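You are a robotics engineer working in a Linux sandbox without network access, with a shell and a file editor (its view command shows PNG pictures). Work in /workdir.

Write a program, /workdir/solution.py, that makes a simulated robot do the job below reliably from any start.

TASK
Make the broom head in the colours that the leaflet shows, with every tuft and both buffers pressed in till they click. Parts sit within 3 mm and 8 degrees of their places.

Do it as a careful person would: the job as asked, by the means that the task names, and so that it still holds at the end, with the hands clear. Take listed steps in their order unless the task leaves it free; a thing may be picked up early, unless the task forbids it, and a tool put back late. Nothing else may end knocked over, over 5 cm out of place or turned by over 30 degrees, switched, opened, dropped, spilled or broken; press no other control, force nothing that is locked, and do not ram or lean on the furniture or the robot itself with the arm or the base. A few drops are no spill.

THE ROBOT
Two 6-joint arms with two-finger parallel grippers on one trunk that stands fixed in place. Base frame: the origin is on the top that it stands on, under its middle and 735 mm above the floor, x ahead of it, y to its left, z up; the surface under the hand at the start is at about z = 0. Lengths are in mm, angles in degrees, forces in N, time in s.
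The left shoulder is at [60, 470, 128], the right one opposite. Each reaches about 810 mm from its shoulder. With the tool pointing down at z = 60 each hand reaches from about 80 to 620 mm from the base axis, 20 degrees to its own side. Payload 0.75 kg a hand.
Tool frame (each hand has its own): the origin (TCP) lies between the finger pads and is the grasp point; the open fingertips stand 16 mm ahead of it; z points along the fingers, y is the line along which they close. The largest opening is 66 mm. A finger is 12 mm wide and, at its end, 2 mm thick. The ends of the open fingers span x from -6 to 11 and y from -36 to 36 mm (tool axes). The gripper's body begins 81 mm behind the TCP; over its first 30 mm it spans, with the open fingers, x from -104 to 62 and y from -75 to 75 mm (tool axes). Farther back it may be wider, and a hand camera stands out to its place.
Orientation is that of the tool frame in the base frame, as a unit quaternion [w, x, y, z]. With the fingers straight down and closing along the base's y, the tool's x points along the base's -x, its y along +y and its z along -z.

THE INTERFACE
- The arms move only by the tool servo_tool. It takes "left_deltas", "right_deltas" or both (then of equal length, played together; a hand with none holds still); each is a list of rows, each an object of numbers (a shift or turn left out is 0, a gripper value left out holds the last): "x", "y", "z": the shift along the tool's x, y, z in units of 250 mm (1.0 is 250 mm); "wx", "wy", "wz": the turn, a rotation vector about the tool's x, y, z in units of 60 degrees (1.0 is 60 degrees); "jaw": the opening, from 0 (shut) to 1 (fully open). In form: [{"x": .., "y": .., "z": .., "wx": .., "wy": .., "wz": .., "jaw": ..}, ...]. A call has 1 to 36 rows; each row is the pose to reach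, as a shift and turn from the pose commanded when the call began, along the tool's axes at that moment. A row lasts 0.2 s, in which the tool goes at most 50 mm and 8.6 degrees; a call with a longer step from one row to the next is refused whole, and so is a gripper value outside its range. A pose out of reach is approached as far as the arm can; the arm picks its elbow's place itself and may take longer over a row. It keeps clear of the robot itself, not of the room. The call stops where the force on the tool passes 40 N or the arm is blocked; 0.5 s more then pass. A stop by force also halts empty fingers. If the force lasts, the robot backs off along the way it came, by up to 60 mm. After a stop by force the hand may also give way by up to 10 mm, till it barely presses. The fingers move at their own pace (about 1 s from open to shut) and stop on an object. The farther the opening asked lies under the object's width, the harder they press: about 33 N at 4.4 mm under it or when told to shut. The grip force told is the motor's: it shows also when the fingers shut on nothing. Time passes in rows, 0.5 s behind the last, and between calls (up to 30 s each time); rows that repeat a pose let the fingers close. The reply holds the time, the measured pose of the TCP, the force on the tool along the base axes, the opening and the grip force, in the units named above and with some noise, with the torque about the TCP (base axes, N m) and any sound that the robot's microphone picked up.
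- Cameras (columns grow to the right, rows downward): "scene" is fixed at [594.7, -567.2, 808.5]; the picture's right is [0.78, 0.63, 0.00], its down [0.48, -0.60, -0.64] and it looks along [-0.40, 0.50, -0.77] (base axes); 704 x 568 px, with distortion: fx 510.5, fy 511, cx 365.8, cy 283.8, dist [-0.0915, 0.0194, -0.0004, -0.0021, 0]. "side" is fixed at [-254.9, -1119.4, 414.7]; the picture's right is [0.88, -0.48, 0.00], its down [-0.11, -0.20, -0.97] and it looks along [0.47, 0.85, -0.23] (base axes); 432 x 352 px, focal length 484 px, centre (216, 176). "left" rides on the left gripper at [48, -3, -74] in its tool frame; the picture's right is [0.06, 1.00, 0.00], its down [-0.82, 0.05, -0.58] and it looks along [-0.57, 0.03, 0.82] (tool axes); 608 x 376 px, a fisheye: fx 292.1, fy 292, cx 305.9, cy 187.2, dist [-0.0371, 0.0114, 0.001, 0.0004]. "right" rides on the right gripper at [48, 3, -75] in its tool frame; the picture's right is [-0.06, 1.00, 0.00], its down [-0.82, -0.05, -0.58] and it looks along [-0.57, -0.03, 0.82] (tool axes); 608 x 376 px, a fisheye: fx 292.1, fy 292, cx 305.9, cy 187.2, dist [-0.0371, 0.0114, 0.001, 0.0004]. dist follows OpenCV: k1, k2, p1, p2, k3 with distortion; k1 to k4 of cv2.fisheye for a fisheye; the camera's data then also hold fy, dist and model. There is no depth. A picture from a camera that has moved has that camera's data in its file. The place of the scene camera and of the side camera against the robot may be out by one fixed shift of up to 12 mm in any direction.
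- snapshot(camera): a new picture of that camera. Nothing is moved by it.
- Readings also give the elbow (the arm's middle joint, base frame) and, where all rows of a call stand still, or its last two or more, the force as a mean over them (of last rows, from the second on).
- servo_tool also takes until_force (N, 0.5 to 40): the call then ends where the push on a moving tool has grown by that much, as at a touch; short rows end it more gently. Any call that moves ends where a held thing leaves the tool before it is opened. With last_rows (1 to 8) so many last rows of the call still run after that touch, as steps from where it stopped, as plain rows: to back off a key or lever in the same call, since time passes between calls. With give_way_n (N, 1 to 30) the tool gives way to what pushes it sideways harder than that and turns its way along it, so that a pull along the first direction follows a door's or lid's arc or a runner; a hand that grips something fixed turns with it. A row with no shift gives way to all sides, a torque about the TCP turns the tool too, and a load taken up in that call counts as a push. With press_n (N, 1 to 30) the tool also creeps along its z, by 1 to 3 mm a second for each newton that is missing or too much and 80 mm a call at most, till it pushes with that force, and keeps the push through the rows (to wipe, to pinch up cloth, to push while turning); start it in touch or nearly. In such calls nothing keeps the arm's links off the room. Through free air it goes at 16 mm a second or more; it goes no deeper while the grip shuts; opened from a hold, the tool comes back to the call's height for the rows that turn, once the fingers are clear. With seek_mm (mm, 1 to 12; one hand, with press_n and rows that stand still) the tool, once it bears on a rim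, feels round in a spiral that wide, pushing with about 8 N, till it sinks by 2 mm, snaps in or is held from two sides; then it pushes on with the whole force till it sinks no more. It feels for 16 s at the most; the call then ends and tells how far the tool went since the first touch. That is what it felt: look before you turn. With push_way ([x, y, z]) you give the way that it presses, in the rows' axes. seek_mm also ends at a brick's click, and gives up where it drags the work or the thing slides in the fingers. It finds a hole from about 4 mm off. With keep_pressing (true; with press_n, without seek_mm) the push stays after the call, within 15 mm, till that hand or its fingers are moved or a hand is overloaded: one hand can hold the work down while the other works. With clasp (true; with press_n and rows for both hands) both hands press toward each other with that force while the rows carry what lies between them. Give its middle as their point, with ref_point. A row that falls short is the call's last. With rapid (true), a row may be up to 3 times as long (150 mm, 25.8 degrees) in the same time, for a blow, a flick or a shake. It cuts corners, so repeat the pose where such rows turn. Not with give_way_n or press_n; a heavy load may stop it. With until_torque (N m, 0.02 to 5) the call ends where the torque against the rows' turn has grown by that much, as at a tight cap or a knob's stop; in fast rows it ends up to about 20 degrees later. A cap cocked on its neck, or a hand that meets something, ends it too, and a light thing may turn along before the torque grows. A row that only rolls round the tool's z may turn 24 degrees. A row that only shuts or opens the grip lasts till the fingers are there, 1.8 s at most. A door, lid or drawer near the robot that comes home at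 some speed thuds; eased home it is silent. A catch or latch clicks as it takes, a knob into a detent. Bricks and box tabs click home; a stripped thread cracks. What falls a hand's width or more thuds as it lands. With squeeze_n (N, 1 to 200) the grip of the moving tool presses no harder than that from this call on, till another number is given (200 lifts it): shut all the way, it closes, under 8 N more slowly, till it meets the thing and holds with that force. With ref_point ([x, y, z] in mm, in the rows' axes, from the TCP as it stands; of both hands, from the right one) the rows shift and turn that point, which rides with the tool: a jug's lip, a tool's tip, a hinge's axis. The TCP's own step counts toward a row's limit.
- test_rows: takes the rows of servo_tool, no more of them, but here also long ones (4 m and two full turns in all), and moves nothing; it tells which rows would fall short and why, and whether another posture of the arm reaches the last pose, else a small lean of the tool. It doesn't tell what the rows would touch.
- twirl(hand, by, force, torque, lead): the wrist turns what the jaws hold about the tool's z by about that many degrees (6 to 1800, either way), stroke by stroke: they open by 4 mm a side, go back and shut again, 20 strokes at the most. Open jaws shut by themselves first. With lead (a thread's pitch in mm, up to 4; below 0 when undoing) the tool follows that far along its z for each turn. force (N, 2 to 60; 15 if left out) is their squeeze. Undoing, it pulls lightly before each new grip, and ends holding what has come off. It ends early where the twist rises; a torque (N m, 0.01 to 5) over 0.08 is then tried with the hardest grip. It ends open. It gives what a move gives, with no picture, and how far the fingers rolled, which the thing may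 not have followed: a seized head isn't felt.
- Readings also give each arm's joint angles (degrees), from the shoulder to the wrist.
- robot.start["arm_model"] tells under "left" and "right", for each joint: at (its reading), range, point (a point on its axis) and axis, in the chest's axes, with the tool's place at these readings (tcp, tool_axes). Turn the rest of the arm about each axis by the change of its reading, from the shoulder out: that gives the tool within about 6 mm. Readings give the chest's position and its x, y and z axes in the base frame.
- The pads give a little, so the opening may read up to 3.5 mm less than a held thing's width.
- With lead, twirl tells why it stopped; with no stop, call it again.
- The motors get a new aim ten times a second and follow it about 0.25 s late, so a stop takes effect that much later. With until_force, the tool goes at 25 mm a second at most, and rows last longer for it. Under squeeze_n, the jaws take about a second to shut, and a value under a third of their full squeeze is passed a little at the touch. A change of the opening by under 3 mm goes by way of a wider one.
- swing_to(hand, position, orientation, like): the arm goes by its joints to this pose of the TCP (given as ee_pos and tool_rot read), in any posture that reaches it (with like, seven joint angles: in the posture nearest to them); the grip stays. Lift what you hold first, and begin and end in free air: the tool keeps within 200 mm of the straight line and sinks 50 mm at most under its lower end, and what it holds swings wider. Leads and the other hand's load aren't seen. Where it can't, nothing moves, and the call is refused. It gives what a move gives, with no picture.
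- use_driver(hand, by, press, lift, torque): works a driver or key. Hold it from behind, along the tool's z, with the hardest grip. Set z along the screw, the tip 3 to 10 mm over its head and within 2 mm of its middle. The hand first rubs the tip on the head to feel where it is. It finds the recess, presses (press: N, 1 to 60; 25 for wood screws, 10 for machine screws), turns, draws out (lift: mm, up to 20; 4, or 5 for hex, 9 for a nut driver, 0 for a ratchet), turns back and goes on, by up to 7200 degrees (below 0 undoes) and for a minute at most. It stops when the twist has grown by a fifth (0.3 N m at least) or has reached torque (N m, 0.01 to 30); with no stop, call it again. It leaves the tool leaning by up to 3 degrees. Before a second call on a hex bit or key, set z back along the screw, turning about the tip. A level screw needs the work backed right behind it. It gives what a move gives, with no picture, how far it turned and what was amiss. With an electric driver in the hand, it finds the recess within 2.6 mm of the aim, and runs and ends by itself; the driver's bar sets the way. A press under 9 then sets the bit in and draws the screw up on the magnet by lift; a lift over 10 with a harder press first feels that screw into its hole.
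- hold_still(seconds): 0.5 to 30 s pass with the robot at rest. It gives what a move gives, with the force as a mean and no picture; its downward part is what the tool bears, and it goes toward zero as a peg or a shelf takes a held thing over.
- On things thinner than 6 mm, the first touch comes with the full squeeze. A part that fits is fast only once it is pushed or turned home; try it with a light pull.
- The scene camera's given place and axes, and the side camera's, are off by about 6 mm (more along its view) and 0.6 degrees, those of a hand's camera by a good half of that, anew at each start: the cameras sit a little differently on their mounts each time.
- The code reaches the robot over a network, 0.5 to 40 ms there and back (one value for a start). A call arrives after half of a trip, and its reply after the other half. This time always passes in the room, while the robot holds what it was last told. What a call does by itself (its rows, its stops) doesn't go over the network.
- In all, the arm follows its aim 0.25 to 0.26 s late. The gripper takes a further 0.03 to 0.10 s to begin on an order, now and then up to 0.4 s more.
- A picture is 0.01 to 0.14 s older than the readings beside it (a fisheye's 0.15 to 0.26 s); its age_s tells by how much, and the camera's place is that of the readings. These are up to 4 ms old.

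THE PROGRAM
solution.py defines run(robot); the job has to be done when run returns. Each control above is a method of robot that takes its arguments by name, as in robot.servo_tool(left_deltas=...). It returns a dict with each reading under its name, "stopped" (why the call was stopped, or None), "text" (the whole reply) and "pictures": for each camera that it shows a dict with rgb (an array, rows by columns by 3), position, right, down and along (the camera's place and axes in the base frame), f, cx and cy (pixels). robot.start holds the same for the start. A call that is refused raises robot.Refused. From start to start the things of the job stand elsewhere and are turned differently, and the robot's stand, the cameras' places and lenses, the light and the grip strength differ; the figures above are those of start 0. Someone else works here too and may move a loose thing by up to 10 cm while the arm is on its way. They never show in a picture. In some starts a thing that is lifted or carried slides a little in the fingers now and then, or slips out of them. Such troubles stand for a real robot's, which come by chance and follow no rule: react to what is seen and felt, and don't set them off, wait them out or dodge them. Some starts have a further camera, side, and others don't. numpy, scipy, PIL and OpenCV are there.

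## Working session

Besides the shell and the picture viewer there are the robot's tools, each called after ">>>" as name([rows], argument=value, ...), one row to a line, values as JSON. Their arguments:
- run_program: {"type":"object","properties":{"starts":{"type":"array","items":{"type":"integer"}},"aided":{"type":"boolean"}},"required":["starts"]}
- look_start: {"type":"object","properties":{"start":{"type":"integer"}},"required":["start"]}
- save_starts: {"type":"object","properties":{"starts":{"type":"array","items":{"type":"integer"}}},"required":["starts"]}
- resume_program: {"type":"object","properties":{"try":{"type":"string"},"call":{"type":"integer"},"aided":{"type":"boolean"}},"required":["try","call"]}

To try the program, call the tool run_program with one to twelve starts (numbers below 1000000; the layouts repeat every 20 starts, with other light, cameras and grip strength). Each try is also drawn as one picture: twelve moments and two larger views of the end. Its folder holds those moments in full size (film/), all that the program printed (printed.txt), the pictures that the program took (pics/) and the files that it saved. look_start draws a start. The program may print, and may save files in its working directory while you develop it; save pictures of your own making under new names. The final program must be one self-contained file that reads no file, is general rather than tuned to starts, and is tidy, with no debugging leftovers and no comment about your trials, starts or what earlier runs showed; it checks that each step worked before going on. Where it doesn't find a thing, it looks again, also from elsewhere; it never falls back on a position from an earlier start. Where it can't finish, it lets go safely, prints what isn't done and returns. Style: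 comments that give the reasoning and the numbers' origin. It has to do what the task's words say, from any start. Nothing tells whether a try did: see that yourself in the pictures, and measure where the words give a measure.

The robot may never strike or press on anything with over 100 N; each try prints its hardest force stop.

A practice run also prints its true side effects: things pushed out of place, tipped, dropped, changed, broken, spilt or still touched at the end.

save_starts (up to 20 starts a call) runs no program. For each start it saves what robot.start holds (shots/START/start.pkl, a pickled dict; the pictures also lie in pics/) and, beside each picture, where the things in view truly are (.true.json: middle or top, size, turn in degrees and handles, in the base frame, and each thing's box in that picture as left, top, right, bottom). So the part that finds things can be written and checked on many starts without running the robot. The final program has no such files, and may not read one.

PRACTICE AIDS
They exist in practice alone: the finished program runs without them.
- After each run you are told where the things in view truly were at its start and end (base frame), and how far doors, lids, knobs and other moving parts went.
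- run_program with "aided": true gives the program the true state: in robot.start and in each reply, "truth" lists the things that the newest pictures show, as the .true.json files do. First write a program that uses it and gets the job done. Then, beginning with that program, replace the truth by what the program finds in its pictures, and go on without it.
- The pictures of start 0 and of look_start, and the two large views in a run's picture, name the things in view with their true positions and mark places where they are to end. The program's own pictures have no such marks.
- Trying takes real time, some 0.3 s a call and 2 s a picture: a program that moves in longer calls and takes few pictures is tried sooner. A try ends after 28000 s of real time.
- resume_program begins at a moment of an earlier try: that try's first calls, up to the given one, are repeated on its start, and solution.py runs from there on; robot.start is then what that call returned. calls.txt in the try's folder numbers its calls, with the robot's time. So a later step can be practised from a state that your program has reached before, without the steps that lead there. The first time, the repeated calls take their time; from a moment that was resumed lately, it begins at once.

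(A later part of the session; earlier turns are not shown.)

```bash
cd /workdir && cat src/c_view.py src/d_fit.py
```

```text
class View:
    """A picture of a hand's fisheye camera, with the camera's true pose."""

    DEPTH_STEP = 3.0        # mm; a byte then reaches across the bench

    def __init__(self, arm, picture):
        self.arm, self.q, self.gap = arm, arm.q, arm.gap
        self.rgb = picture["rgb"]
        self.focal = np.array([picture["f"], picture["fy"]])
        self.middle = np.array([picture["cx"], picture["cy"]])
        self.dist = np.r_[picture["dist"][::-1], 1.0]
        p, axes = arm.read_pose
        given = np.array([picture["right"], picture["down"], picture["along"]]).T
        self.mount = axes.T @ (picture["position"] - p), axes.T @ Rotation.from_matrix(given).as_matrix()
        self.holes = np.zeros((0, 2))       # pixels of the middles of holes
        self.named = []                     # (plate, which of its holes, their pixels)
        self.board_colour = self.evidence = None        # see Bench.interpret
        self.place(arm.error)

    def place(self, error):
        self.tool = p, axes = self.arm.true_pose(self.q, error)
        self.eye = p + axes @ (self.mount[0] + error[6:9])
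        self.axes = axes @ turn(error[9:12]) @ self.mount[1]

    @cached_property
    def clear(self):
        """How far each pixel sees, in steps of DEPTH_STEP: 0 on the fingers and outside the lens's circle."""
        mask = np.zeros(self.rgb.shape[:2], np.uint8)
        cv2.circle(mask, self.middle.astype(int), int(1.04 * self.focal[0]), 255, -1)
        corners = np.array([(x, y + self.gap / 2, z) for z, xs, ys in ((16, (-1, 10), (0, 2)), (-62, (-22, 33), (0, 36)))
                            for x in xs for y in ys])
        share = np.linspace(0, 1, 6)[:, None, None, None]
        edges = (share * corners[:, None] + (1 - share) * corners).reshape(-1, 3)
        for side in (1, -1):
            pixels = self.project(self.tool[0] + (edges * [1, side, 1]) @ self.tool[1].T)
            cv2.fillConvexPoly(mask, cv2.convexHull(pixels.astype(np.int32)), 0)
        return cv2.erode(mask, np.ones((7, 7)))

    def shows(self, points, pixels=None):
        """Whether nothing known hides these points; pixels, if given, are where to look at their depths."""
        reach = self.at(self.clear, self.project(points) if pixels is None else pixels)
        return reach * self.DEPTH_STEP > np.linalg.norm(points - self.eye, axis=-1)

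    def project(self, points):
        x = (np.asarray(points, float) - self.eye) @ self.axes
        r = np.hypot(x[..., 0], x[..., 1]) + 1e-9
        angle = np.minimum(np.arctan2(r, x[..., 2]), 1.6)
        return self.middle + self.focal * x[..., :2] * (angle * np.polyval(self.dist, angle ** 2) / r)[..., None]

    def rays(self, pixels):
        x = (np.asarray(pixels, float) - self.middle) / self.focal
        bent = np.linalg.norm(x, axis=-1, keepdims=True) + 1e-9
        angle = bent
        for _ in range(6):
            angle = bent / np.polyval(self.dist, angle ** 2)
        return np.concatenate([x * np.sin(angle) / bent, np.cos(angle)], axis=-1) @ self.axes.T

    def on_plane(self, pixels, z):
        rays = self.rays(pixels)
        return self.eye + rays * (z - self.eye[2]) / rays[..., 2:]

    @lru_cache(16)
    def tones(self, blur):
        """The logs of brightness and (weighted up) of two hues."""
        r, g, b = np.log(smooth(self.rgb, blur) + 15).transpose(2, 0, 1)
        return np.dstack([(r + g + b) / 3, 1.5 * (b - r), 1.5 * (g - r)])

    def sample(self, image, points):
        return self.at(image, self.project(points))

    @staticmethod
    def at(image, pixels):
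        """The image at pixels of any shape; 0 outside it."""
        flat = pixels.reshape(-1, 2).astype(np.float32)
        padded = np.concatenate([flat, np.zeros((-len(flat) % 512, 2), np.float32)]).reshape(-1, 512, 2)
        out = cv2.remap(image, padded, None, cv2.INTER_LINEAR).reshape((-1,) + image.shape[2:])
        return out[:len(flat)].reshape(pixels.shape[:-1] + image.shape[2:]).astype(np.float32)


def smooth(image, blur):
    return cv2.GaussianBlur(image.astype(np.float32), (0, 0), blur)


def level_grid(xs, ys, z):
    x, y = np.meshgrid(xs, ys, indexing="ij")
    return np.stack([x, y, np.full(x.shape, float(z))], axis=-1)


def ring(n):
    angles = np.arange(n) * 2 * np.pi / n
    return np.c_[np.cos(angles), np.sin(angles), np.zeros(n)]


def fit_rim(view, image, centre, radius, span=3.0):
    """Fit a level circle that is dark inside. Gives its centre, its radius and the share of its rim seen."""
    spokes, radii = ring(32), np.arange(radius - span, radius + span + 0.01, 0.2)
    basis, centre = np.c_[spokes[:, :2], np.ones(32)], np.array(centre, float)
    for _ in range(3):
        profiles = view.sample(image, centre + spokes[:, None] * radii[:, None])
        found = radii[ndimage.gaussian_filter1d(profiles, 1.5, axis=1, order=1).argmax(axis=1)]
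        weight = np.ones(32)
        for _ in range(5):
            fit = np.linalg.lstsq(basis * weight[:, None], found * weight, rcond=None)[0]
            weight = 1 / np.hypot(1, (found - basis @ fit) / 0.4)
        centre[:2] += fit[:2]
    return centre, fit[2], np.mean(np.abs(found - basis @ fit) < 0.6)


def find_holes(view, z=30.0):
    """Pixels of the middles of all holes in full view: dark discs of a hole's size in a lighter surface."""
    red = smooth(view.rgb[..., 0], 0.6)       # both woods are lightest in red
    grid = level_grid(np.arange(120.0, 500), np.arange(-500.0, 500), z)
    flat = np.log(view.sample(red, grid) + 8)
    r = np.hypot(*np.mgrid[-12:13, -12:13])
    inside = cv2.filter2D(flat, -1, ((r < 5) / np.sum(r < 5)).astype(np.float32))
    around = cv2.erode(smooth(flat, 1), ((r > 9.5) & (r < 11)).astype(np.uint8))
    score = around - inside
    pixels = []
    for i, j in np.argwhere((score == ndimage.maximum_filter(score, 15)) & (score > 0.2)):
        centre, radius, seen = fit_rim(view, red, grid[i, j], HOLE_R)
        if seen > 0.8 and abs(radius - HOLE_R) < 1.4:
            pixels.append(view.project(centre))
    return np.array(pixels).reshape(-1, 2)


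class Plate:
    """The stock or a rack: a level pattern of holes at (x, y, z, yaw)."""

    def __init__(self, pattern, place):
        self.pattern, self.place = pattern, np.array(place, float)

    def at(self, local):
        """Base frame of points given in the plate's own frame."""
        return self.place[:3] + np.asarray(local, float) @ rz(self.place[3]).T

    def local(self, points):
        return (points - self.place[:3]) @ rz(self.place[3])

    @property
    def holes(self):
        return self.at(np.c_[self.pattern, np.zeros(len(self.pattern))])


def match_pattern(points, pattern, yaws, near=None, within=0.0):
    """The (x, y, yaw) that lays most of the pattern on the points, and the pairs (point, hole) that it makes."""
    best = 0.0, None, None
    for yaw in yaws:
        turned = pattern @ rz(yaw)[:2, :2].T
        shifts = (points[:, None] - turned).reshape(-1, 2)
        if near is not None:
            shifts = shifts[np.linalg.norm(shifts - near, axis=1) < within]
        if len(shifts):
            apart = np.linalg.norm(points[None, :, None] - turned - shifts[:, None, None], axis=3)
            scores = np.exp(-(apart.min(axis=1) / 7) ** 2).sum(axis=1)
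            k = scores.argmax()
            if scores[k] > best[0]:
                best = scores[k], (*shifts[k], yaw), apart[k]
    if best[1] is None:
        return None, np.zeros((0, 2), int)
    return best[1], np.argwhere((best[2] < 11) & (best[2] == best[2].min(axis=0)))


class Calibration:
    """Fits the arms' errors and the plates' places to all the holes that the hand cameras have seen.

    The readings are some degrees off, but nearly all of that is a fixed zero in each joint and the
    camera's seat on its mount, and pictures of the known hole patterns from several sides fix those.
    """

    # What each term of Arm.error is expected to be, after the robot's description.
    SPREAD = np.array([2.0] * 6 + [3.0] * 3 + [0.35] * 3 + [0.3, 0.3] + [2.0, 3.0, 4.0])

    def __init__(self, arms):
        self.arms, self.views, self.stock, self.racks = arms, [], None, []

    @property
    def plates(self):
        return [self.stock] + self.racks

    def add(self, view, refit=True):
        """Name the holes in a view and use them. Gives the number of the stock's holes among them."""
        view.holes = left = find_holes(view)
        known = any(v.arm is view.arm for v in self.views)
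        if self.stock is None:
            place, pairs = match_pattern(view.on_plane(left, STOCK_Z)[:, :2], STOCK_HOLES, range(-30, 31, 2))
            if len(set(pairs[:, 1] % 7)) < 7 or len(pairs) < 11:    # short of that, it might be a column off
                return 0
            self.stock = Plate(STOCK_HOLES, (*place[:2], STOCK_Z, place[2]))
        for plate in self.plates:
            points = view.on_plane(left, plate.place[2])[:, :2]
            yaws = plate.place[3] + (np.arange(-4, 5, 2) if known else np.arange(-10, 11, 2))
            _, pairs = match_pattern(points, plate.pattern, yaws, plate.place[:2], 18 if known else 60)
            if not known and plate is self.stock and (len(set(pairs[:, 1] % 7)) < 7 or len(pairs) < 11):
                return 0
            if len(pairs) >= 2 and (known or plate is self.stock):
                view.named.append((plate, pairs[:, 1], left[pairs[:, 0]]))
                left = np.delete(left, pairs[:, 0], axis=0)
        if known and len(self.racks) < 2:
            points = view.on_plane(left, RACK_Z)[:, :2]
            place, pairs = match_pattern(points, RACK_HOLES, self.stock.place[3] + np.arange(-4, 5, 2))
            if len(pairs) >= 6 and all(np.linalg.norm(r.place[:2] - place[:2]) > 150 for r in self.plates):
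                self.racks.append(Plate(RACK_HOLES, (*place[:2], RACK_Z, place[2])))
                view.named.append((self.racks[-1], pairs[:, 1], left[pairs[:, 0]]))
        if view.named:
            self.views.append(view)
            if refit:
                self.fit()
        return sum(len(which) for plate, which, _ in view.named if plate is self.stock)

    def fit(self):
        def misfit(values):
            for arm, error in zip(self.arms, values[:34].reshape(2, -1)):
                arm.error = error
            for plate, place in zip(self.plates, values[34:].reshape(-1, 3)):
                plate.place[[0, 1, 3]] = place      # heights are reckoned from the plates
            holes = {plate: plate.holes for plate in self.plates}
            out = []
            for view in self.views:
                view.place(view.arm.error)
                seen = view.project(np.concatenate([holes[plate][which] for plate, which, _ in view.named]))
                miss = (seen - np.concatenate([pixels for _, _, pixels in view.named])).ravel() / 0.4
                out.append(miss / (1 + miss ** 2) ** 0.3)       # a wrongly named hole counts for little
            out += [arm.error / self.SPREAD for arm in self.arms]
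            return np.concatenate(out)

        start = np.concatenate([arm.error for arm in self.arms] + [plate.place[[0, 1, 3]] for plate in self.plates])
        misfit(least_squares(misfit, start, x_scale="jac", max_nfev=15, ftol=1e-4).x)


# A tuft from the tip of its peg up: peg, metal ferrule, cone of bristles. A buffer is a disc with a bore.
PEG_R, PEG_LENGTH, FERRULE_R, FERRULE_TO, HEAD_R, HEAD_TO, TUFT_LENGTH = 5.7, 13.5, 7.8, 22.0, 12.3, 78.0, 80.0
TAPER = (HEAD_R - FERRULE_R) / (HEAD_TO - FERRULE_TO)
BUFFER_R, BUFFER_HEIGHT, BORE_R = 17.15, 16.0, 4.1
STRETCH = np.linspace(-1, 1, 5)         # an outline is made of stretches of five points


def ramp(x, zero, one):
    return np.clip((x - zero) / (one - zero), 0, 1)


def cone_radius(h):
    return FERRULE_R + TAPER * (h - FERRULE_TO)


SECTIONS = np.array([(2, PEG_R), (PEG_LENGTH, FERRULE_R)] + [(h, cone_radius(h)) for h in np.linspace(FERRULE_TO, HEAD_TO, 7)])


def outline_table(rims, flanks):
    """Stretches of a round part's outline as rows of (h, r, angle, side, then what they count for).

    Angles go round the axis from the side that faces the eye. The last five numbers: weight as a
    colour edge seen end-on and from the side, the same as a silhouette, and the side that metal is on.
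    """
    rows = [(h, r, a + 0.33 * STRETCH, 0, *use) for h, r, angles, use in rims for a in angles]
    rows += [(h, r, 0, side, *use) for h, r, use in flanks for side in (-1, 1)]
    return np.array([np.broadcast_arrays(*row, STRETCH)[:-1] for row in rows]).transpose(1, 0, 2)


NEAR, FAR, ROUND = (-0.8, 0, 0.8), (2.2, 3.14, 4.08), np.arange(8) * np.pi / 4
TUFT_OUTLINE = outline_table(
    [(0, PEG_R, NEAR, (0, 0.4, 0, 0, 0)),
     (PEG_LENGTH, FERRULE_R, NEAR, (0, 2, 0, 0, 1)), (FERRULE_TO, FERRULE_R, NEAR, (0, 2, 0, 0, -1)),
     (HEAD_TO, HEAD_R, NEAR, (0.7, 0.5, 1, 0, 0)), (HEAD_TO + 1, HEAD_R, FAR, (0.7, 0.7, 1, 1, 0))],
    [(6 + 4 * STRETCH, PEG_R, (0, 0.4, 0, 0, 0))]
    + [(h + 5 * STRETCH, cone_radius(h + 5 * STRETCH), (0, 1, 0, 1, 0)) for h in (29, 42, 55, 68)])
BUFFER_OUTLINE = outline_table(
    [(BUFFER_HEIGHT, BORE_R, ROUND, (1, 1, 0, 0, 0)), (BUFFER_HEIGHT, BUFFER_R, FAR, (1, 1, 1, 1, 0)),
     (0, BUFFER_R, NEAR, (1, 1, 1, 1, 0))],
    [(8 + 7 * STRETCH, BUFFER_R, (0, 1, 0, 1, 0))])


class Part:
    """A tuft or a buffer: the middle of its underside (foot) and the way its axis points from there."""

    def __init__(self, kind, foot, axis=UP):
        self.kind, self.foot, self.axis = kind, np.array(foot, float), np.array(axis, float)
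        self.is_tuft = kind != "buffer"
        self.length = TUFT_LENGTH if self.is_tuft else BUFFER_HEIGHT

    @property
    def upright(self):
        return self.axis[2] > 0.97

    @property
    def middle(self):
        return self.at(self.length / 2)

    def at(self, h):
        return self.foot + np.multiply.outer(h, self.axis)

    def radius(self, h):
        return cone_radius(np.clip(h, FERRULE_TO, TUFT_LENGTH)) if self.is_tuft else BUFFER_R

    def sits_in(self, seat):
        """A buffer may hang askew on its pin."""
        return self.kind == seat.kind and (self.upright or not self.is_tuft) and math.dist(self.foot[:2], seat.foot[:2]) < 5

    def out_of(self, p, axes):
        """From the frame of a tool with this pose into the base frame."""
        return Part(self.kind, p + axes @ self.foot, axes @ self.axis)

    def into(self, p, axes):
        return Part(self.kind, (self.foot - p) @ axes, self.axis @ axes)

    def distance(self, points):
        """From points to the part's surface; below 0 inside."""
        h = (points - self.foot) @ self.axis
        across = np.linalg.norm(points - self.at(h), axis=-1) - self.radius(h)
        along = np.abs(h - self.length / 2) - self.length / 2
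        return np.hypot(np.maximum(across, 0), np.maximum(along, 0)) + np.minimum(np.maximum(across, along), 0)


def outline_match(view, kind, feet, axes, blur, held=False):
    """For each of many poses of a part: how much of its outline the view bears out, and of how much.

    An outline counts where colour changes across it in one sense all along a stretch, where the
    part's own kind ends at it, and where the ferrule makes it bluer on one side (lighter or darker).
    """
    h, r, angle, side, *use = BUFFER_OUTLINE if kind == "buffer" else TUFT_OUTLINE
    edge_end_on, edge_side, shape_end_on, shape_side, metal = (x[:, 0] for x in use)
    up = np.sum((view.eye - feet) * axes, axis=1, keepdims=True)
    front = view.eye - feet - up * axes
    away = np.linalg.norm(front, axis=1, keepdims=True) + 1e-9
    front /= away
    # A cone's flanks are seen where the line of sight grazes it; from near its axis its head hides them.
    reach = BUFFER_R + 0 * up if kind == "buffer" else cone_radius(up)
    angle = (angle + side * np.arccos(np.clip(reach / away, -1, 1))[..., None])[..., None]
    sideways = ramp(away / np.maximum(up, 1e-9), 0.17, 0.32)
    feet, axes, front = (x[:, None, None] for x in (feet, axes, front))
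    centres = feet + h[..., None] * axes
    pixels = view.project(centres + r[..., None] * (np.cos(angle) * front + np.sin(angle) * np.cross(axes, front)))
    normal = np.gradient(pixels, axis=2)[..., ::-1] * [1, -1]
    normal /= np.linalg.norm(normal, axis=-1, keepdims=True) + 1e-9
    tones = view.tones(blur)
    change = (view.at(tones, pixels + normal) - view.at(tones, pixels - normal)).mean(axis=2) * blur / 2
    bluer = change @ [0, 1, 0.3]
    step = np.where(metal, metal * bluer * (1 + 0.5 * np.abs(change[..., 0]) / (np.abs(bluer) + 0.015)), np.linalg.norm(change, axis=-1))
    edge = step / (np.abs(step) + 0.12)
    # The silhouette is tested 2 mm to either side of the outline.
    middle = feet + axes * (BUFFER_HEIGHT / 2 if kind == "buffer" else 55)
    outward = np.sign(np.sum((pixels - view.project(middle)) * normal, axis=-1, keepdims=True)) * normal
    outward *= 2 * blur * view.focal[0] / np.linalg.norm(centres - view.eye, axis=-1, keepdims=True)
    own = view.evidence[KINDS.index(kind)]
    shape = (view.at(own, pixels - outward) - view.at(own, pixels + outward)).mean(axis=2) / 255
    seen = 1.0 if held else view.shows(centres, pixels).all(axis=2)
    edge_weight = seen * (edge_end_on + sideways * (edge_side - edge_end_on))
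    shape_weight = seen * (shape_end_on + sideways * (shape_side - shape_end_on)) * 0.6
    return np.sum(edge * edge_weight + shape * shape_weight, axis=1), np.sum(edge_weight + shape_weight, axis=1)


def match(views, kind, feet, axes, blur, held=False):
    """For each pose, how well the views bear out its outline: about 1 for a true one, little where little is seen."""
    feet, axes = np.broadcast_arrays(np.atleast_2d(feet), np.atleast_2d(axes))
    found, sought = np.sum([outline_match(view, kind, feet, axes, blur, held) for view in views], axis=0)
    return found / (sought + 4) / (0.36 if kind == "cream" else 0.55)     # cream has faint edges on the board


def climb(score, start, steps, rounds):
    """Pattern search with a score that takes many rows at once: the best arguments near start."""
    best, steps = np.array(start, float), np.array(steps, float)
    one = np.concatenate([np.eye(len(best)), -np.eye(len(best))])
    moves = np.unique(np.concatenate([one, (one[:, None] + one).reshape(-1, len(best))]), axis=0)
    moves = moves[np.argsort(np.abs(moves).sum(axis=1))]        # a tie goes to standing still
    for _ in range(rounds):
        for _ in range(8):
            k = score(best + moves * steps).argmax()
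            if k == 0:
                break
            best = best + moves[k] * steps
        steps /= 2
    return best


def square(reach, step):
    return level_grid(*[np.arange(-reach, reach + 0.01, step)] * 2, 0).reshape(-1, 3)


def fit_upright(views, part, reach=6.0):
    """Slide an upright part to where it matches best, and give that match."""
    feet = part.foot + square(reach, 1.5)
    foot = feet[match(views, part.kind, feet, UP, 1.4).argmax()]
    xy = climb(lambda v: match(views, part.kind, np.c_[v, np.full(len(v), foot[2])], UP, 0.8), foot[:2], [0.6] * 2, 3)
    part.foot, part.axis = np.r_[xy, foot[2]], UP
    return match(views, part.kind, part.foot, UP, 0.8)[0]


def bend(part, across, v):
    """Poses near the part's: rows of v move its two ends along two ways across it, and all of it lengthwise."""
    low, high = (16, HEAD_TO) if part.is_tuft else (-24, BUFFER_HEIGHT)
    top = part.at(high) + v[:, :2] @ across
    axes = top - part.at(low) - v[:, 2:4] @ across
    axes /= np.linalg.norm(axes, axis=1, keepdims=True)
    return top - (high - v[:, 4:]) * axes, axes


def fit_free(views, part, bench):
    """Move and turn a part that lies or leans to where it matches best and is borne, and give that match."""
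    side = unit(np.cross(part.axis, [0.01, 0, 1]))
    across = np.array([side, np.cross(side, part.axis)])

    def score(v, blur):
        poses = bend(part, across, v)
        return match(views, part.kind, *poses, blur) - bench.unrest(part.kind, *poses)

    v = np.zeros(5)
    for blur, step, rounds in ((2.0, 2.5, 1), (1.4, 1.2, 1), (0.8, 0.6, 2)):
        v = climb(lambda v: score(v, blur), v, [step] * 5, rounds)
    quality, (feet, axes) = score(v[None], 0.8)[0], bend(part, across, v[None])
    part.foot, part.axis = feet[0] + np.clip(-bench.clearances(part.kind, feet, axes).min(), 0, 3) * UP, axes[0]
    return quality


def fit_held(view, part, spread=1.0):
    """Move a part that is about there in the hand to where the view shows it, and give the match.

    One view tells little about depth. So the part is taken to sit within the usual mm of where it was
    gripped, and only a much better match may put it far from there, as after a slide or a knock.
    """
    closing = view.tool[1][:, 1]
    across = np.array([np.cross(closing, part.axis), closing])
    usual = np.array([1, 1.2, 2, 3, 3] if part.is_tuft else [2.5, 1.2, 2.5, 1.2, 2])
    possible = spread * np.array([10, 2.5, 18, 8, 8] if part.is_tuft else [10, 2.5, 12, 3, 6])

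    def score(v, blur):
        return match([view], part.kind, *bend(part, across, v), blur, held=True) - 0.04 * np.log1p((v / usual) ** 2).sum(axis=1)

    v = np.zeros(5)
    for moved in ([0, 2], [0, 4], [2, 3], [0, 4]):      # two numbers at a time, over all that is possible
        trials = np.tile(v, (169, 1))
        trials[:, moved] += square(1, 1 / 6)[:, :2] * possible[moved]
        v = trials[score(trials, 2.0).argmax()]
    for blur, step, rounds in ((1.6, 1.0, 1), (1.0, 0.5, 3)):
        v = climb(lambda v: score(v, blur), v, [step] * 5, rounds)
    (part.foot,), (part.axis,) = bend(part, across, v[None])
    return match([view], part.kind, part.foot, part.axis, 1.0, held=True)[0]
```

```bash
cd /workdir && cat src/e_find.py
```

```text
class Bench:
    """The things that stay put. BOXES are in the stock's frame: (x, y) of the middle, half sizes, top."""

    BOXES = np.array([(82.5, 0, 167.5, 400, MAT_Z), (125, 230, 50, 115, RACK_Z), (125, -230, 50, 115, RACK_Z),
                      (0, 0, 52, 122, STEP_Z), (0, 0, 30, 190, STEP_Z), (0, 0, 38, 175, STEP_Z),
                      (0, 0, 38, 140, STOCK_Z)])
    SHEET, SHEET_SLOPE = (420, 297), 60     # the leaflet is an A3 sheet on a sloping stand

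    def __init__(self, stock, arms):
        self.stock, self.arms, self.sheet, self.parts = stock, arms, None, []

    def among(self, parts):
        """The bench with these parts on it, for another one to rest on."""
        bench = copy.copy(self)
        bench.parts = list(parts)
        return bench

    @property
    def seats(self):
        """Where the tip of a peg rests in each hole: the stock's 14, then the racks', which go through."""
        racks = [np.c_[RACK_HOLES + rack, np.full(7, MAT_Z - STOCK_Z)] for rack in self.BOXES[1:3, :2]]
        return self.stock.at(np.concatenate([np.c_[STOCK_HOLES, np.full(14, -HOLE_DEPTH)]] + racks))

    def height(self, points, margin=0.0):
        """The top of what lies under these points; the table is at 0."""
        local = self.stock.local(points)
        top = np.zeros(local.shape[:-1])
        for x, y, half_x, half_y, z in self.BOXES:
            over = (np.abs(local[..., 0] - x) < half_x + margin) & (np.abs(local[..., 1] - y) < half_y + margin)
            top = np.where(over, np.maximum(top, z), top)
        return top

    def clearances(self, kind, feet, axes):
        """For poses of a part: how far it is from the bench and the parts on it, at several places along it."""
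        if kind == "buffer":        # round the rim of its lower face
            side = np.cross(axes, [0.01, 0, 1])
            side /= np.linalg.norm(side, axis=1, keepdims=True)
            rim = ring(8)[:, :2] @ np.stack([side, np.cross(side, axes)], axis=1) * (BUFFER_R - 2)
            points, radii = (feet + (axes[:, 2:] < 0) * BUFFER_HEIGHT * axes)[:, None] + rim, 0
        else:
            points, radii = feet[:, None] + SECTIONS[:, :1] * axes[:, None], SECTIONS[:, 1]
        gaps = points[..., 2] - radii * np.hypot(axes[:, :1], axes[:, 1:2]) - self.height(points, -2)
        middle = points.mean(axis=(0, 1))
        for part in self.parts:
            if math.dist(part.middle[:2], middle[:2]) < 100:
                gaps = np.minimum(gaps, part.distance(points) - radii)
        return gaps

    def unrest(self, kind, feet, axes):
        """A cost for poses that sink into the bench or are not borne on both sides of their middle.

        It grows slowly, as a part may also lean on something that is not known.
        """
        gaps = self.clearances(kind, feet, axes)
        halves = (gaps, gaps) if kind == "buffer" else (gaps[:, :6], gaps[:, 4:])
        return sum(0.03 * np.log1p((half.min(axis=1) / 2.5) ** 2) for half in halves)

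    def laid_down(self, middles, headings):
        """(feet, axes) of tufts that have their middles over these points, point these ways, and lie as low as they can."""
        level = np.c_[np.cos(headings), np.sin(headings), 0 * headings]
        along = SECTIONS[:, 0] - TUFT_LENGTH / 2
        least = self.height(middles[:, None] + along[:, None] * level[:, None]) + SECTIONS[:, 1]
        slopes = np.arange(-0.6, 0.61, 0.04)
        heights = (least[:, None] - slopes[:, None] * (along - 5)).max(axis=2)      # of its weight, 5 mm toward the head
        rise = slopes[heights.argmin(axis=1)][:, None]
        axes = level * np.sqrt(1 - rise ** 2) + rise * UP
        return np.c_[middles[:, :2], heights.min(axis=1) - 5 * rise[:, 0]] - TUFT_LENGTH / 2 * axes, axes

    def distance_to_uprights(self, points):
        """From points to the leaflet on its stand, the arms' feet and the camera post; below 0 inside."""
        corner, axes = self.sheet
        along, up, out = np.moveaxis((points - corner) @ axes, -1, 0)
        gaps = [np.maximum(np.maximum(out, np.abs(along) - self.SHEET[0] / 2), np.maximum(-up, up - self.SHEET[1]))]
        for centre, radius, top in [((0, 0), 50, 900)] + [(arm.shoulder[:2], 105, 90) for arm in self.arms]:
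            gaps.append(np.maximum(np.linalg.norm(points[..., :2] - centre, axis=-1) - radius, points[..., 2] - top))
        return np.min(gaps, axis=0)

    def interpret(self, view):
        """Give a view its evidence: for each of KINDS a picture, 0 to 255, of what looks like it.

        Colours are ratios to the board's colour, which takes out light, exposure and cast. Typical logs
        (lightness, red-green, green-blue): cream (0, .04, .07), golden (-.6, .36, .72), dark (-1.6, .33,
        .27), rubber (-1.35, 0, -.08), stock (-.2, .25, .32), rack (-.85, .4, .25). Cream is so near the
        board's colour that the grain of the bristles has to be there too.
        """
        points = self.stock.at(level_grid(np.arange(-75, 245, 12), np.arange(-390, 391, 12), MAT_Z - STOCK_Z))
        bare = points[(self.height(points, 12) == MAT_Z) & view.shows(points)]
        bare = bare[np.argsort(np.linalg.norm(bare - view.eye, axis=1))[:300]]
        if len(bare) >= 20:
            view.arm.board_colour = np.median(view.sample(view.rgb, bare), axis=0)
        view.board_colour = view.arm.board_colour
        colour = view.rgb / view.board_colour
        r, g, b = np.log(smooth(colour, 1) + 0.02).transpose(2, 0, 1)
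        light, red, yellow = (r + g + b) / 3, r - g, g - b
        grey = np.log(colour.mean(axis=2) + 0.1)
        grain = smooth(np.abs(smooth(grey, 0.7) - smooth(grey, 1.8)), 2)
        cream = (ramp(red + yellow, 0.02, 0.07) * ramp(red + yellow, 0.34, 0.26) * ramp(red, -0.01, 0.015)
                 * ramp(yellow, -0.03, 0.01) * ramp(light, -0.85, -0.55) * ramp(grain, 0.007, 0.014))
        golden = ramp(yellow, 0.42, 0.56) * ramp(red, 0.6, 0.5) * ramp(light, -1.7, -1.4)
        dark = ramp(light, -1.0, -1.3) * ramp(red, 0.12, 0.2) * ramp(red, 0.6, 0.5) * ramp(yellow, 0.62, 0.5)
        rubber = ramp(light, -0.85, -1.1) * ramp(red, 0.14, 0.08)
        # Thin lines are only mixed colours at edges.
        view.evidence = [(255 * smooth(cv2.morphologyEx(x, cv2.MORPH_OPEN, np.ones((5, 5))), 0.8)).astype(np.uint8)
                         for x in (cream, golden, dark, rubber)]
        return view

    def find_sheet(self, views):
        """Place the leaflet by its light lower edge against the table behind the board, then by its sides."""
        xs, ys = np.arange(252.0, 330), np.arange(-150.0, 151, 6) - self.stock.place[1]
        light = np.log(mosaic(views, self.stock.at(level_grid(xs, ys, 4 - STOCK_Z))).mean(axis=2) + 0.05)
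        rise = np.clip(np.nan_to_num(ndimage.gaussian_filter1d(light, 1.5, axis=0, order=1)), -0.1, 0.1)
        columns, slants = np.arange(len(ys)), np.tan(np.radians(np.arange(-8, 8.1, 0.5)))
        rows = np.arange(len(xs))[:, None, None] - slants[:, None] * (ys - ys.mean())
        lines = ndimage.map_coordinates(rise, [rows, columns + 0 * rows], order=1).mean(axis=2)
        i, k = np.unravel_index(lines.argmax(), lines.shape)
        foot = self.stock.at([xs[i], ys.mean(), 4 - STOCK_Z])
        # Its axes: to the right as it is read, up along the slope, and out of the paper.
        axes = rz(self.stock.place[3] + math.degrees(math.atan(slants[k])) - 90) @ rx(self.SHEET_SLOPE)
        half = self.SHEET[0] // 2
        along = np.arange(-half - 130.0, half + 131, 2)
        light = np.log(mosaic(views, foot + level_grid(along, np.arange(6, 80, 6), 0) @ axes.T).mean(axis=2) + 0.05)
        rise = np.nan_to_num(ndimage.gaussian_filter1d(light, 1.5, axis=0, order=1)).mean(axis=1)
        self.sheet = foot + axes[:, 0] * (along[(rise[:-half] - rise[half:]).argmax()] + half), axes

    def read_leaflet(self, views):
        """The kind of tuft for each of STOCK_HOLES, from the panel "from above"; None if it is not plain.

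        The panel is the sheet's lower right one. It draws the stock as a bar of 134 by 29 mm with
        the tufts as dots, 15.1 by 15.8 mm apart, which are told by their colour against the wood.
        """
        foot, axes = self.sheet
        picture = mosaic(views, foot + level_grid(np.arange(35.0, 215), np.arange(25.0, 110), 0) @ axes.T)
        logs = np.nan_to_num(np.log(picture + 0.05)).astype(np.float32)
        bar = np.pad(np.full((134, 29), 1 / (134 * 29)), 6, constant_values=-1 / (146 * 41 - 134 * 29))
        fits = cv2.matchTemplate(-logs[..., 2], bar.astype(np.float32), cv2.TM_CCORR)
        middle = np.array(np.unravel_index(fits.argmax(), fits.shape)) + (np.array(bar.shape) - 1) / 2
        dots = middle + STOCK_HOLES[:, ::-1] * [-15.1 / 40, 15.8 / 42]
        dot, left, right = (View.at(smooth(logs, 1.0), (dots + [shift, 0])[:, ::-1]) for shift in (0, -7.5, 7.5))
        red, _, blue = (dot - (left + right) / 2).T
        kinds = np.select([(blue > 0.35) & (red > 0), (blue < 0.2) & (red > -0.05), red < -0.25], KINDS[:3], "")
        return kinds.tolist() if fits.max() > 0.5 and all(kinds) else None


def mosaic(views, points):
    """The median colour of the points in the views that show them from near; NaN where none does."""
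    colours = np.array([np.where((view.shows(points) & (np.linalg.norm(points - view.eye, axis=-1) < 430))[..., None],
                                 view.sample(view.rgb, points) / view.board_colour, np.nan) for view in views])
    count = np.sum(~np.isnan(colours), axis=0)
    ordered = np.sort(colours, axis=0)      # NaN sorts last
    return sum(np.take_along_axis(ordered, k[None], axis=0)[0] for k in (np.maximum(count - 1, 0) // 2, count // 2)) / 2


def occupancy(views, points):
    """For each kind, 0 to 1: how well the views agree that it fills these points.

    A view in which a point looks like another part says nothing, as that part may stand in the way.
    """
    votes = np.zeros((5, len(points)), np.float32)
    for view in views:
        weight = ramp(np.linalg.norm(points - view.eye, axis=1), 450, 300)
        near = np.flatnonzero(weight)
        if len(near):
            pixels = view.project(points[near])
            weight = weight[near] * view.shows(points[near], pixels)
            looks = np.array([view.at(layer, pixels) for layer in view.evidence]) / 255
            votes[:, near] += weight * np.vstack([looks, np.clip(1 - looks.sum(axis=0), 0, 1)])
    return votes[:4] / (votes[:4] + 1.5 * votes[4] + 0.6)


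def views_of(views, part, most=7):
    """The nearest views that show most of the part."""
    points = part.at(np.linspace(0, part.length, 5))
    shown = [view for view in views if view.shows(points).mean() > 0.55]
    return sorted(shown, key=lambda view: np.linalg.norm(view.eye - points[2]))[:most]


def without(view, parts):
    """A copy of the view that is blind behind these parts and on their outlines, which must prove no other part."""
    reach = view.clear.copy()
    for part in parts:
        side = unit(np.cross(part.axis, [1, 0.1, 0.01]))
        spokes = ring(12)[:, :2] @ [side, np.cross(side, part.axis)]
        rings = np.array([part.at(h) + part.radius(h) * spokes for h in np.linspace(0, part.length, 7)])
        if np.all((rings - view.eye) @ view.axes[:, 2] > 0):
            pixels, depths = view.project(rings).round().astype(np.int32), np.linalg.norm(rings.mean(axis=1) - view.eye, axis=1)
            own = np.full_like(reach, 255)
            for k in np.argsort(-depths[1:]):
                depth = min(depths[k:k + 2].min() / view.DEPTH_STEP, 255)
                cv2.fillConvexPoly(own, cv2.convexHull(pixels[k:k + 2].reshape(-1, 2)), int(depth))
            cv2.polylines(own, [cv2.convexHull(pixels.reshape(-1, 2)), pixels[-1]], True, 0, int(4 * view.focal[0] / depths[3]) + 1)
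            reach = np.minimum(reach, own)
    view = copy.copy(view)
    view.clear = reach
    return view


def fit_lying(views, bench, kind, spot):
    """Some fits (match, part) of a part that lies or leans near spot."""
    n = np.arange(400)
    z = 1 - 1.4 * (n + 0.5) / len(n)        # a spiral of directions, down to 24 degrees under the level
    ways = np.c_[np.sqrt(1 - z * z) * np.cos(2.4 * n), np.sqrt(1 - z * z) * np.sin(2.4 * n), z]
    if kind == "buffer":
        ways = ways[z > -0.1][::2]
        families = [(spot - ways * BUFFER_HEIGHT / 2, ways)]
    else:
        axes = np.tile(ways, (6, 1))
        places, headings = np.repeat(spot + square(32, 4), 36, axis=0), np.tile(np.radians(np.arange(0, 360, 10)), 17 * 17)
        families = [(spot - axes * np.repeat(np.arange(28, 74, 9), len(n))[:, None], axes), bench.laid_down(places, headings)]
    starts = []
    for feet, axes in families:
        unrest = bench.unrest(kind, feet, axes)
        if kind != "buffer":
            sign = np.mean([occupancy(views, feet + h * axes)[KINDS.index(kind)] for h in (6, 28, 39, 51, 63, 74)], axis=0)
            best = np.argsort(unrest - sign)[:250]
            feet, axes, unrest = feet[best], axes[best], unrest[best]
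        scores = match(views, kind, feet, axes, 2.0) - unrest
        starts += zip(scores, feet, axes)
    starts.sort(key=first, reverse=True)
    # Which end is the head shows only in the details, so the best poses that differ are all refined.
    tried = []
    for _, foot, axis in starts:
        if len(tried) < 3 and all(math.dist(foot, other) > 14 for other in tried):
            tried.append(foot)
            part = Part(kind, foot, axis)
            yield fit_free(views, part, bench), part


class Search:
    """Finds loose parts in a set of views: the occupancy proposes poses, and their outlines decide."""

    PITCH, ORIGIN = 5.0, np.array([110.0, -570.0, 5.0])     # the grid covers the board and a hand's width round it

    def __init__(self, views, bench, known):
        self.views, self.bench, self.known = views, bench, list(known)
        self.grid = self.ORIGIN + self.PITCH * np.moveaxis(np.indices((104, 229, 24)), 0, -1)
        self.free = (self.grid[..., 2] > bench.height(self.grid, 3) + 1) & (bench.distance_to_uprights(self.grid) > 6)
        self.volume = np.zeros((4,) + self.free.shape, np.float32)

    def weigh(self):
        self.volume[:, self.free] = occupancy(self.views, self.grid[self.free])
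        for part in self.known:
            self.erase(part)

    def filled(self, kind, points):
        cells = np.moveaxis((points - self.ORIGIN) / self.PITCH, -1, 0)
        return ndimage.map_coordinates(self.volume[KINDS.index(kind)], cells, order=1)

    def fill(self, part):
        return self.filled(part.kind, part.at(np.linspace(0.4, 0.9, 6) * part.length)).mean()

    def erase(self, part):
        middle = ((part.middle - self.ORIGIN) / self.PITCH).astype(int)
        near = tuple(slice(max(0, k - 14), k + 15) for k in middle)
        self.volume[(slice(None),) + near] *= part.distance(self.grid[near]) > 6

    def upright(self, kind):
        """Parts that stand on what is under them, or in a hole there."""
        floor = self.grid[:, :, 0] * [1, 1, 0]
        floor[..., 2] = self.bench.height(floor)
        if kind == "buffer":        # a black disc with none around it
            r = self.PITCH * np.hypot(*np.mgrid[-6:7, -6:7])
            disc, around = r < 15, (r > 24) & (r < 32)
            signs = ndimage.convolve(self.filled(kind, floor + 11 * UP), disc / disc.sum() - around / around.sum())
        else:
            signs = smooth(np.mean([self.filled(kind, floor + h * UP) for h in range(30, 67, 9)], axis=0), 0.7)
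        for place in peaks(signs, 7, 0.3)[:12]:
            x, y, z = floor[place]
            heights = {z, float(self.bench.height(floor[place], 6)), float(self.bench.height(floor[place], -6))}
            if kind != "buffer":
                heights |= {seat[2] for seat in self.bench.seats if math.dist(seat[:2], (x, y)) < 8}
            parts = [Part(kind, (x, y, z)) for z in heights]
            views = views_of(self.views, parts[0])
            if len(views) >= 2:
                yield max(((fit_upright(views, part), part) for part in parts), key=first)

    def tilted(self, kind, most):
        """Parts at any angle through the densest spots that are left."""
        for cell in peaks(ndimage.gaussian_filter(self.volume[KINDS.index(kind)], 1.0), 7, 0.25)[:most]:
            views = views_of(self.views, Part("buffer", self.grid[cell]))
            if len(views) >= 2:
                yield from fit_lying(views, self.bench.among(self.known), kind, self.grid[cell])

    def parts(self, wanted, least):
        """The parts that match by least or more, the best first, and as many of each kind as wanted at the most."""
        wanted, doubtful, before = dict(wanted), [], len(self.known)

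        def take(candidates, limit):
            for quality, part in sorted(candidates, key=first, reverse=True):
                if quality > limit(part) and self.fill(part) > 0.2 and wanted[part.kind] > 0:
                    wanted[part.kind] -= 1
                    self.known.append(part)
                    self.erase(part)
                else:
                    doubtful.append((quality, part))

        self.weigh()
        # A buffer that leans on an edge still matches a level one by 0.85.
        take([found for kind in KINDS if wanted[kind] for found in self.upright(kind)], lambda part: 0.65 if part.is_tuft else 0.9)
        if any(wanted.values()):
            self.views = [without(view, self.known) for view in self.views]
            self.weigh()
            take(doubtful + [found for kind in KINDS if wanted[kind] for found in self.tilted(kind, 4 + 2 * wanted[kind])], lambda part: least)
        return self.known[before:]


def peaks(values, width, least):
    """Indices of the local maxima above least, highest first."""
    found = np.argwhere((values == ndimage.maximum_filter(values, width)) & (values > least))
    return sorted(map(tuple, found), key=lambda index: -values[index])
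```

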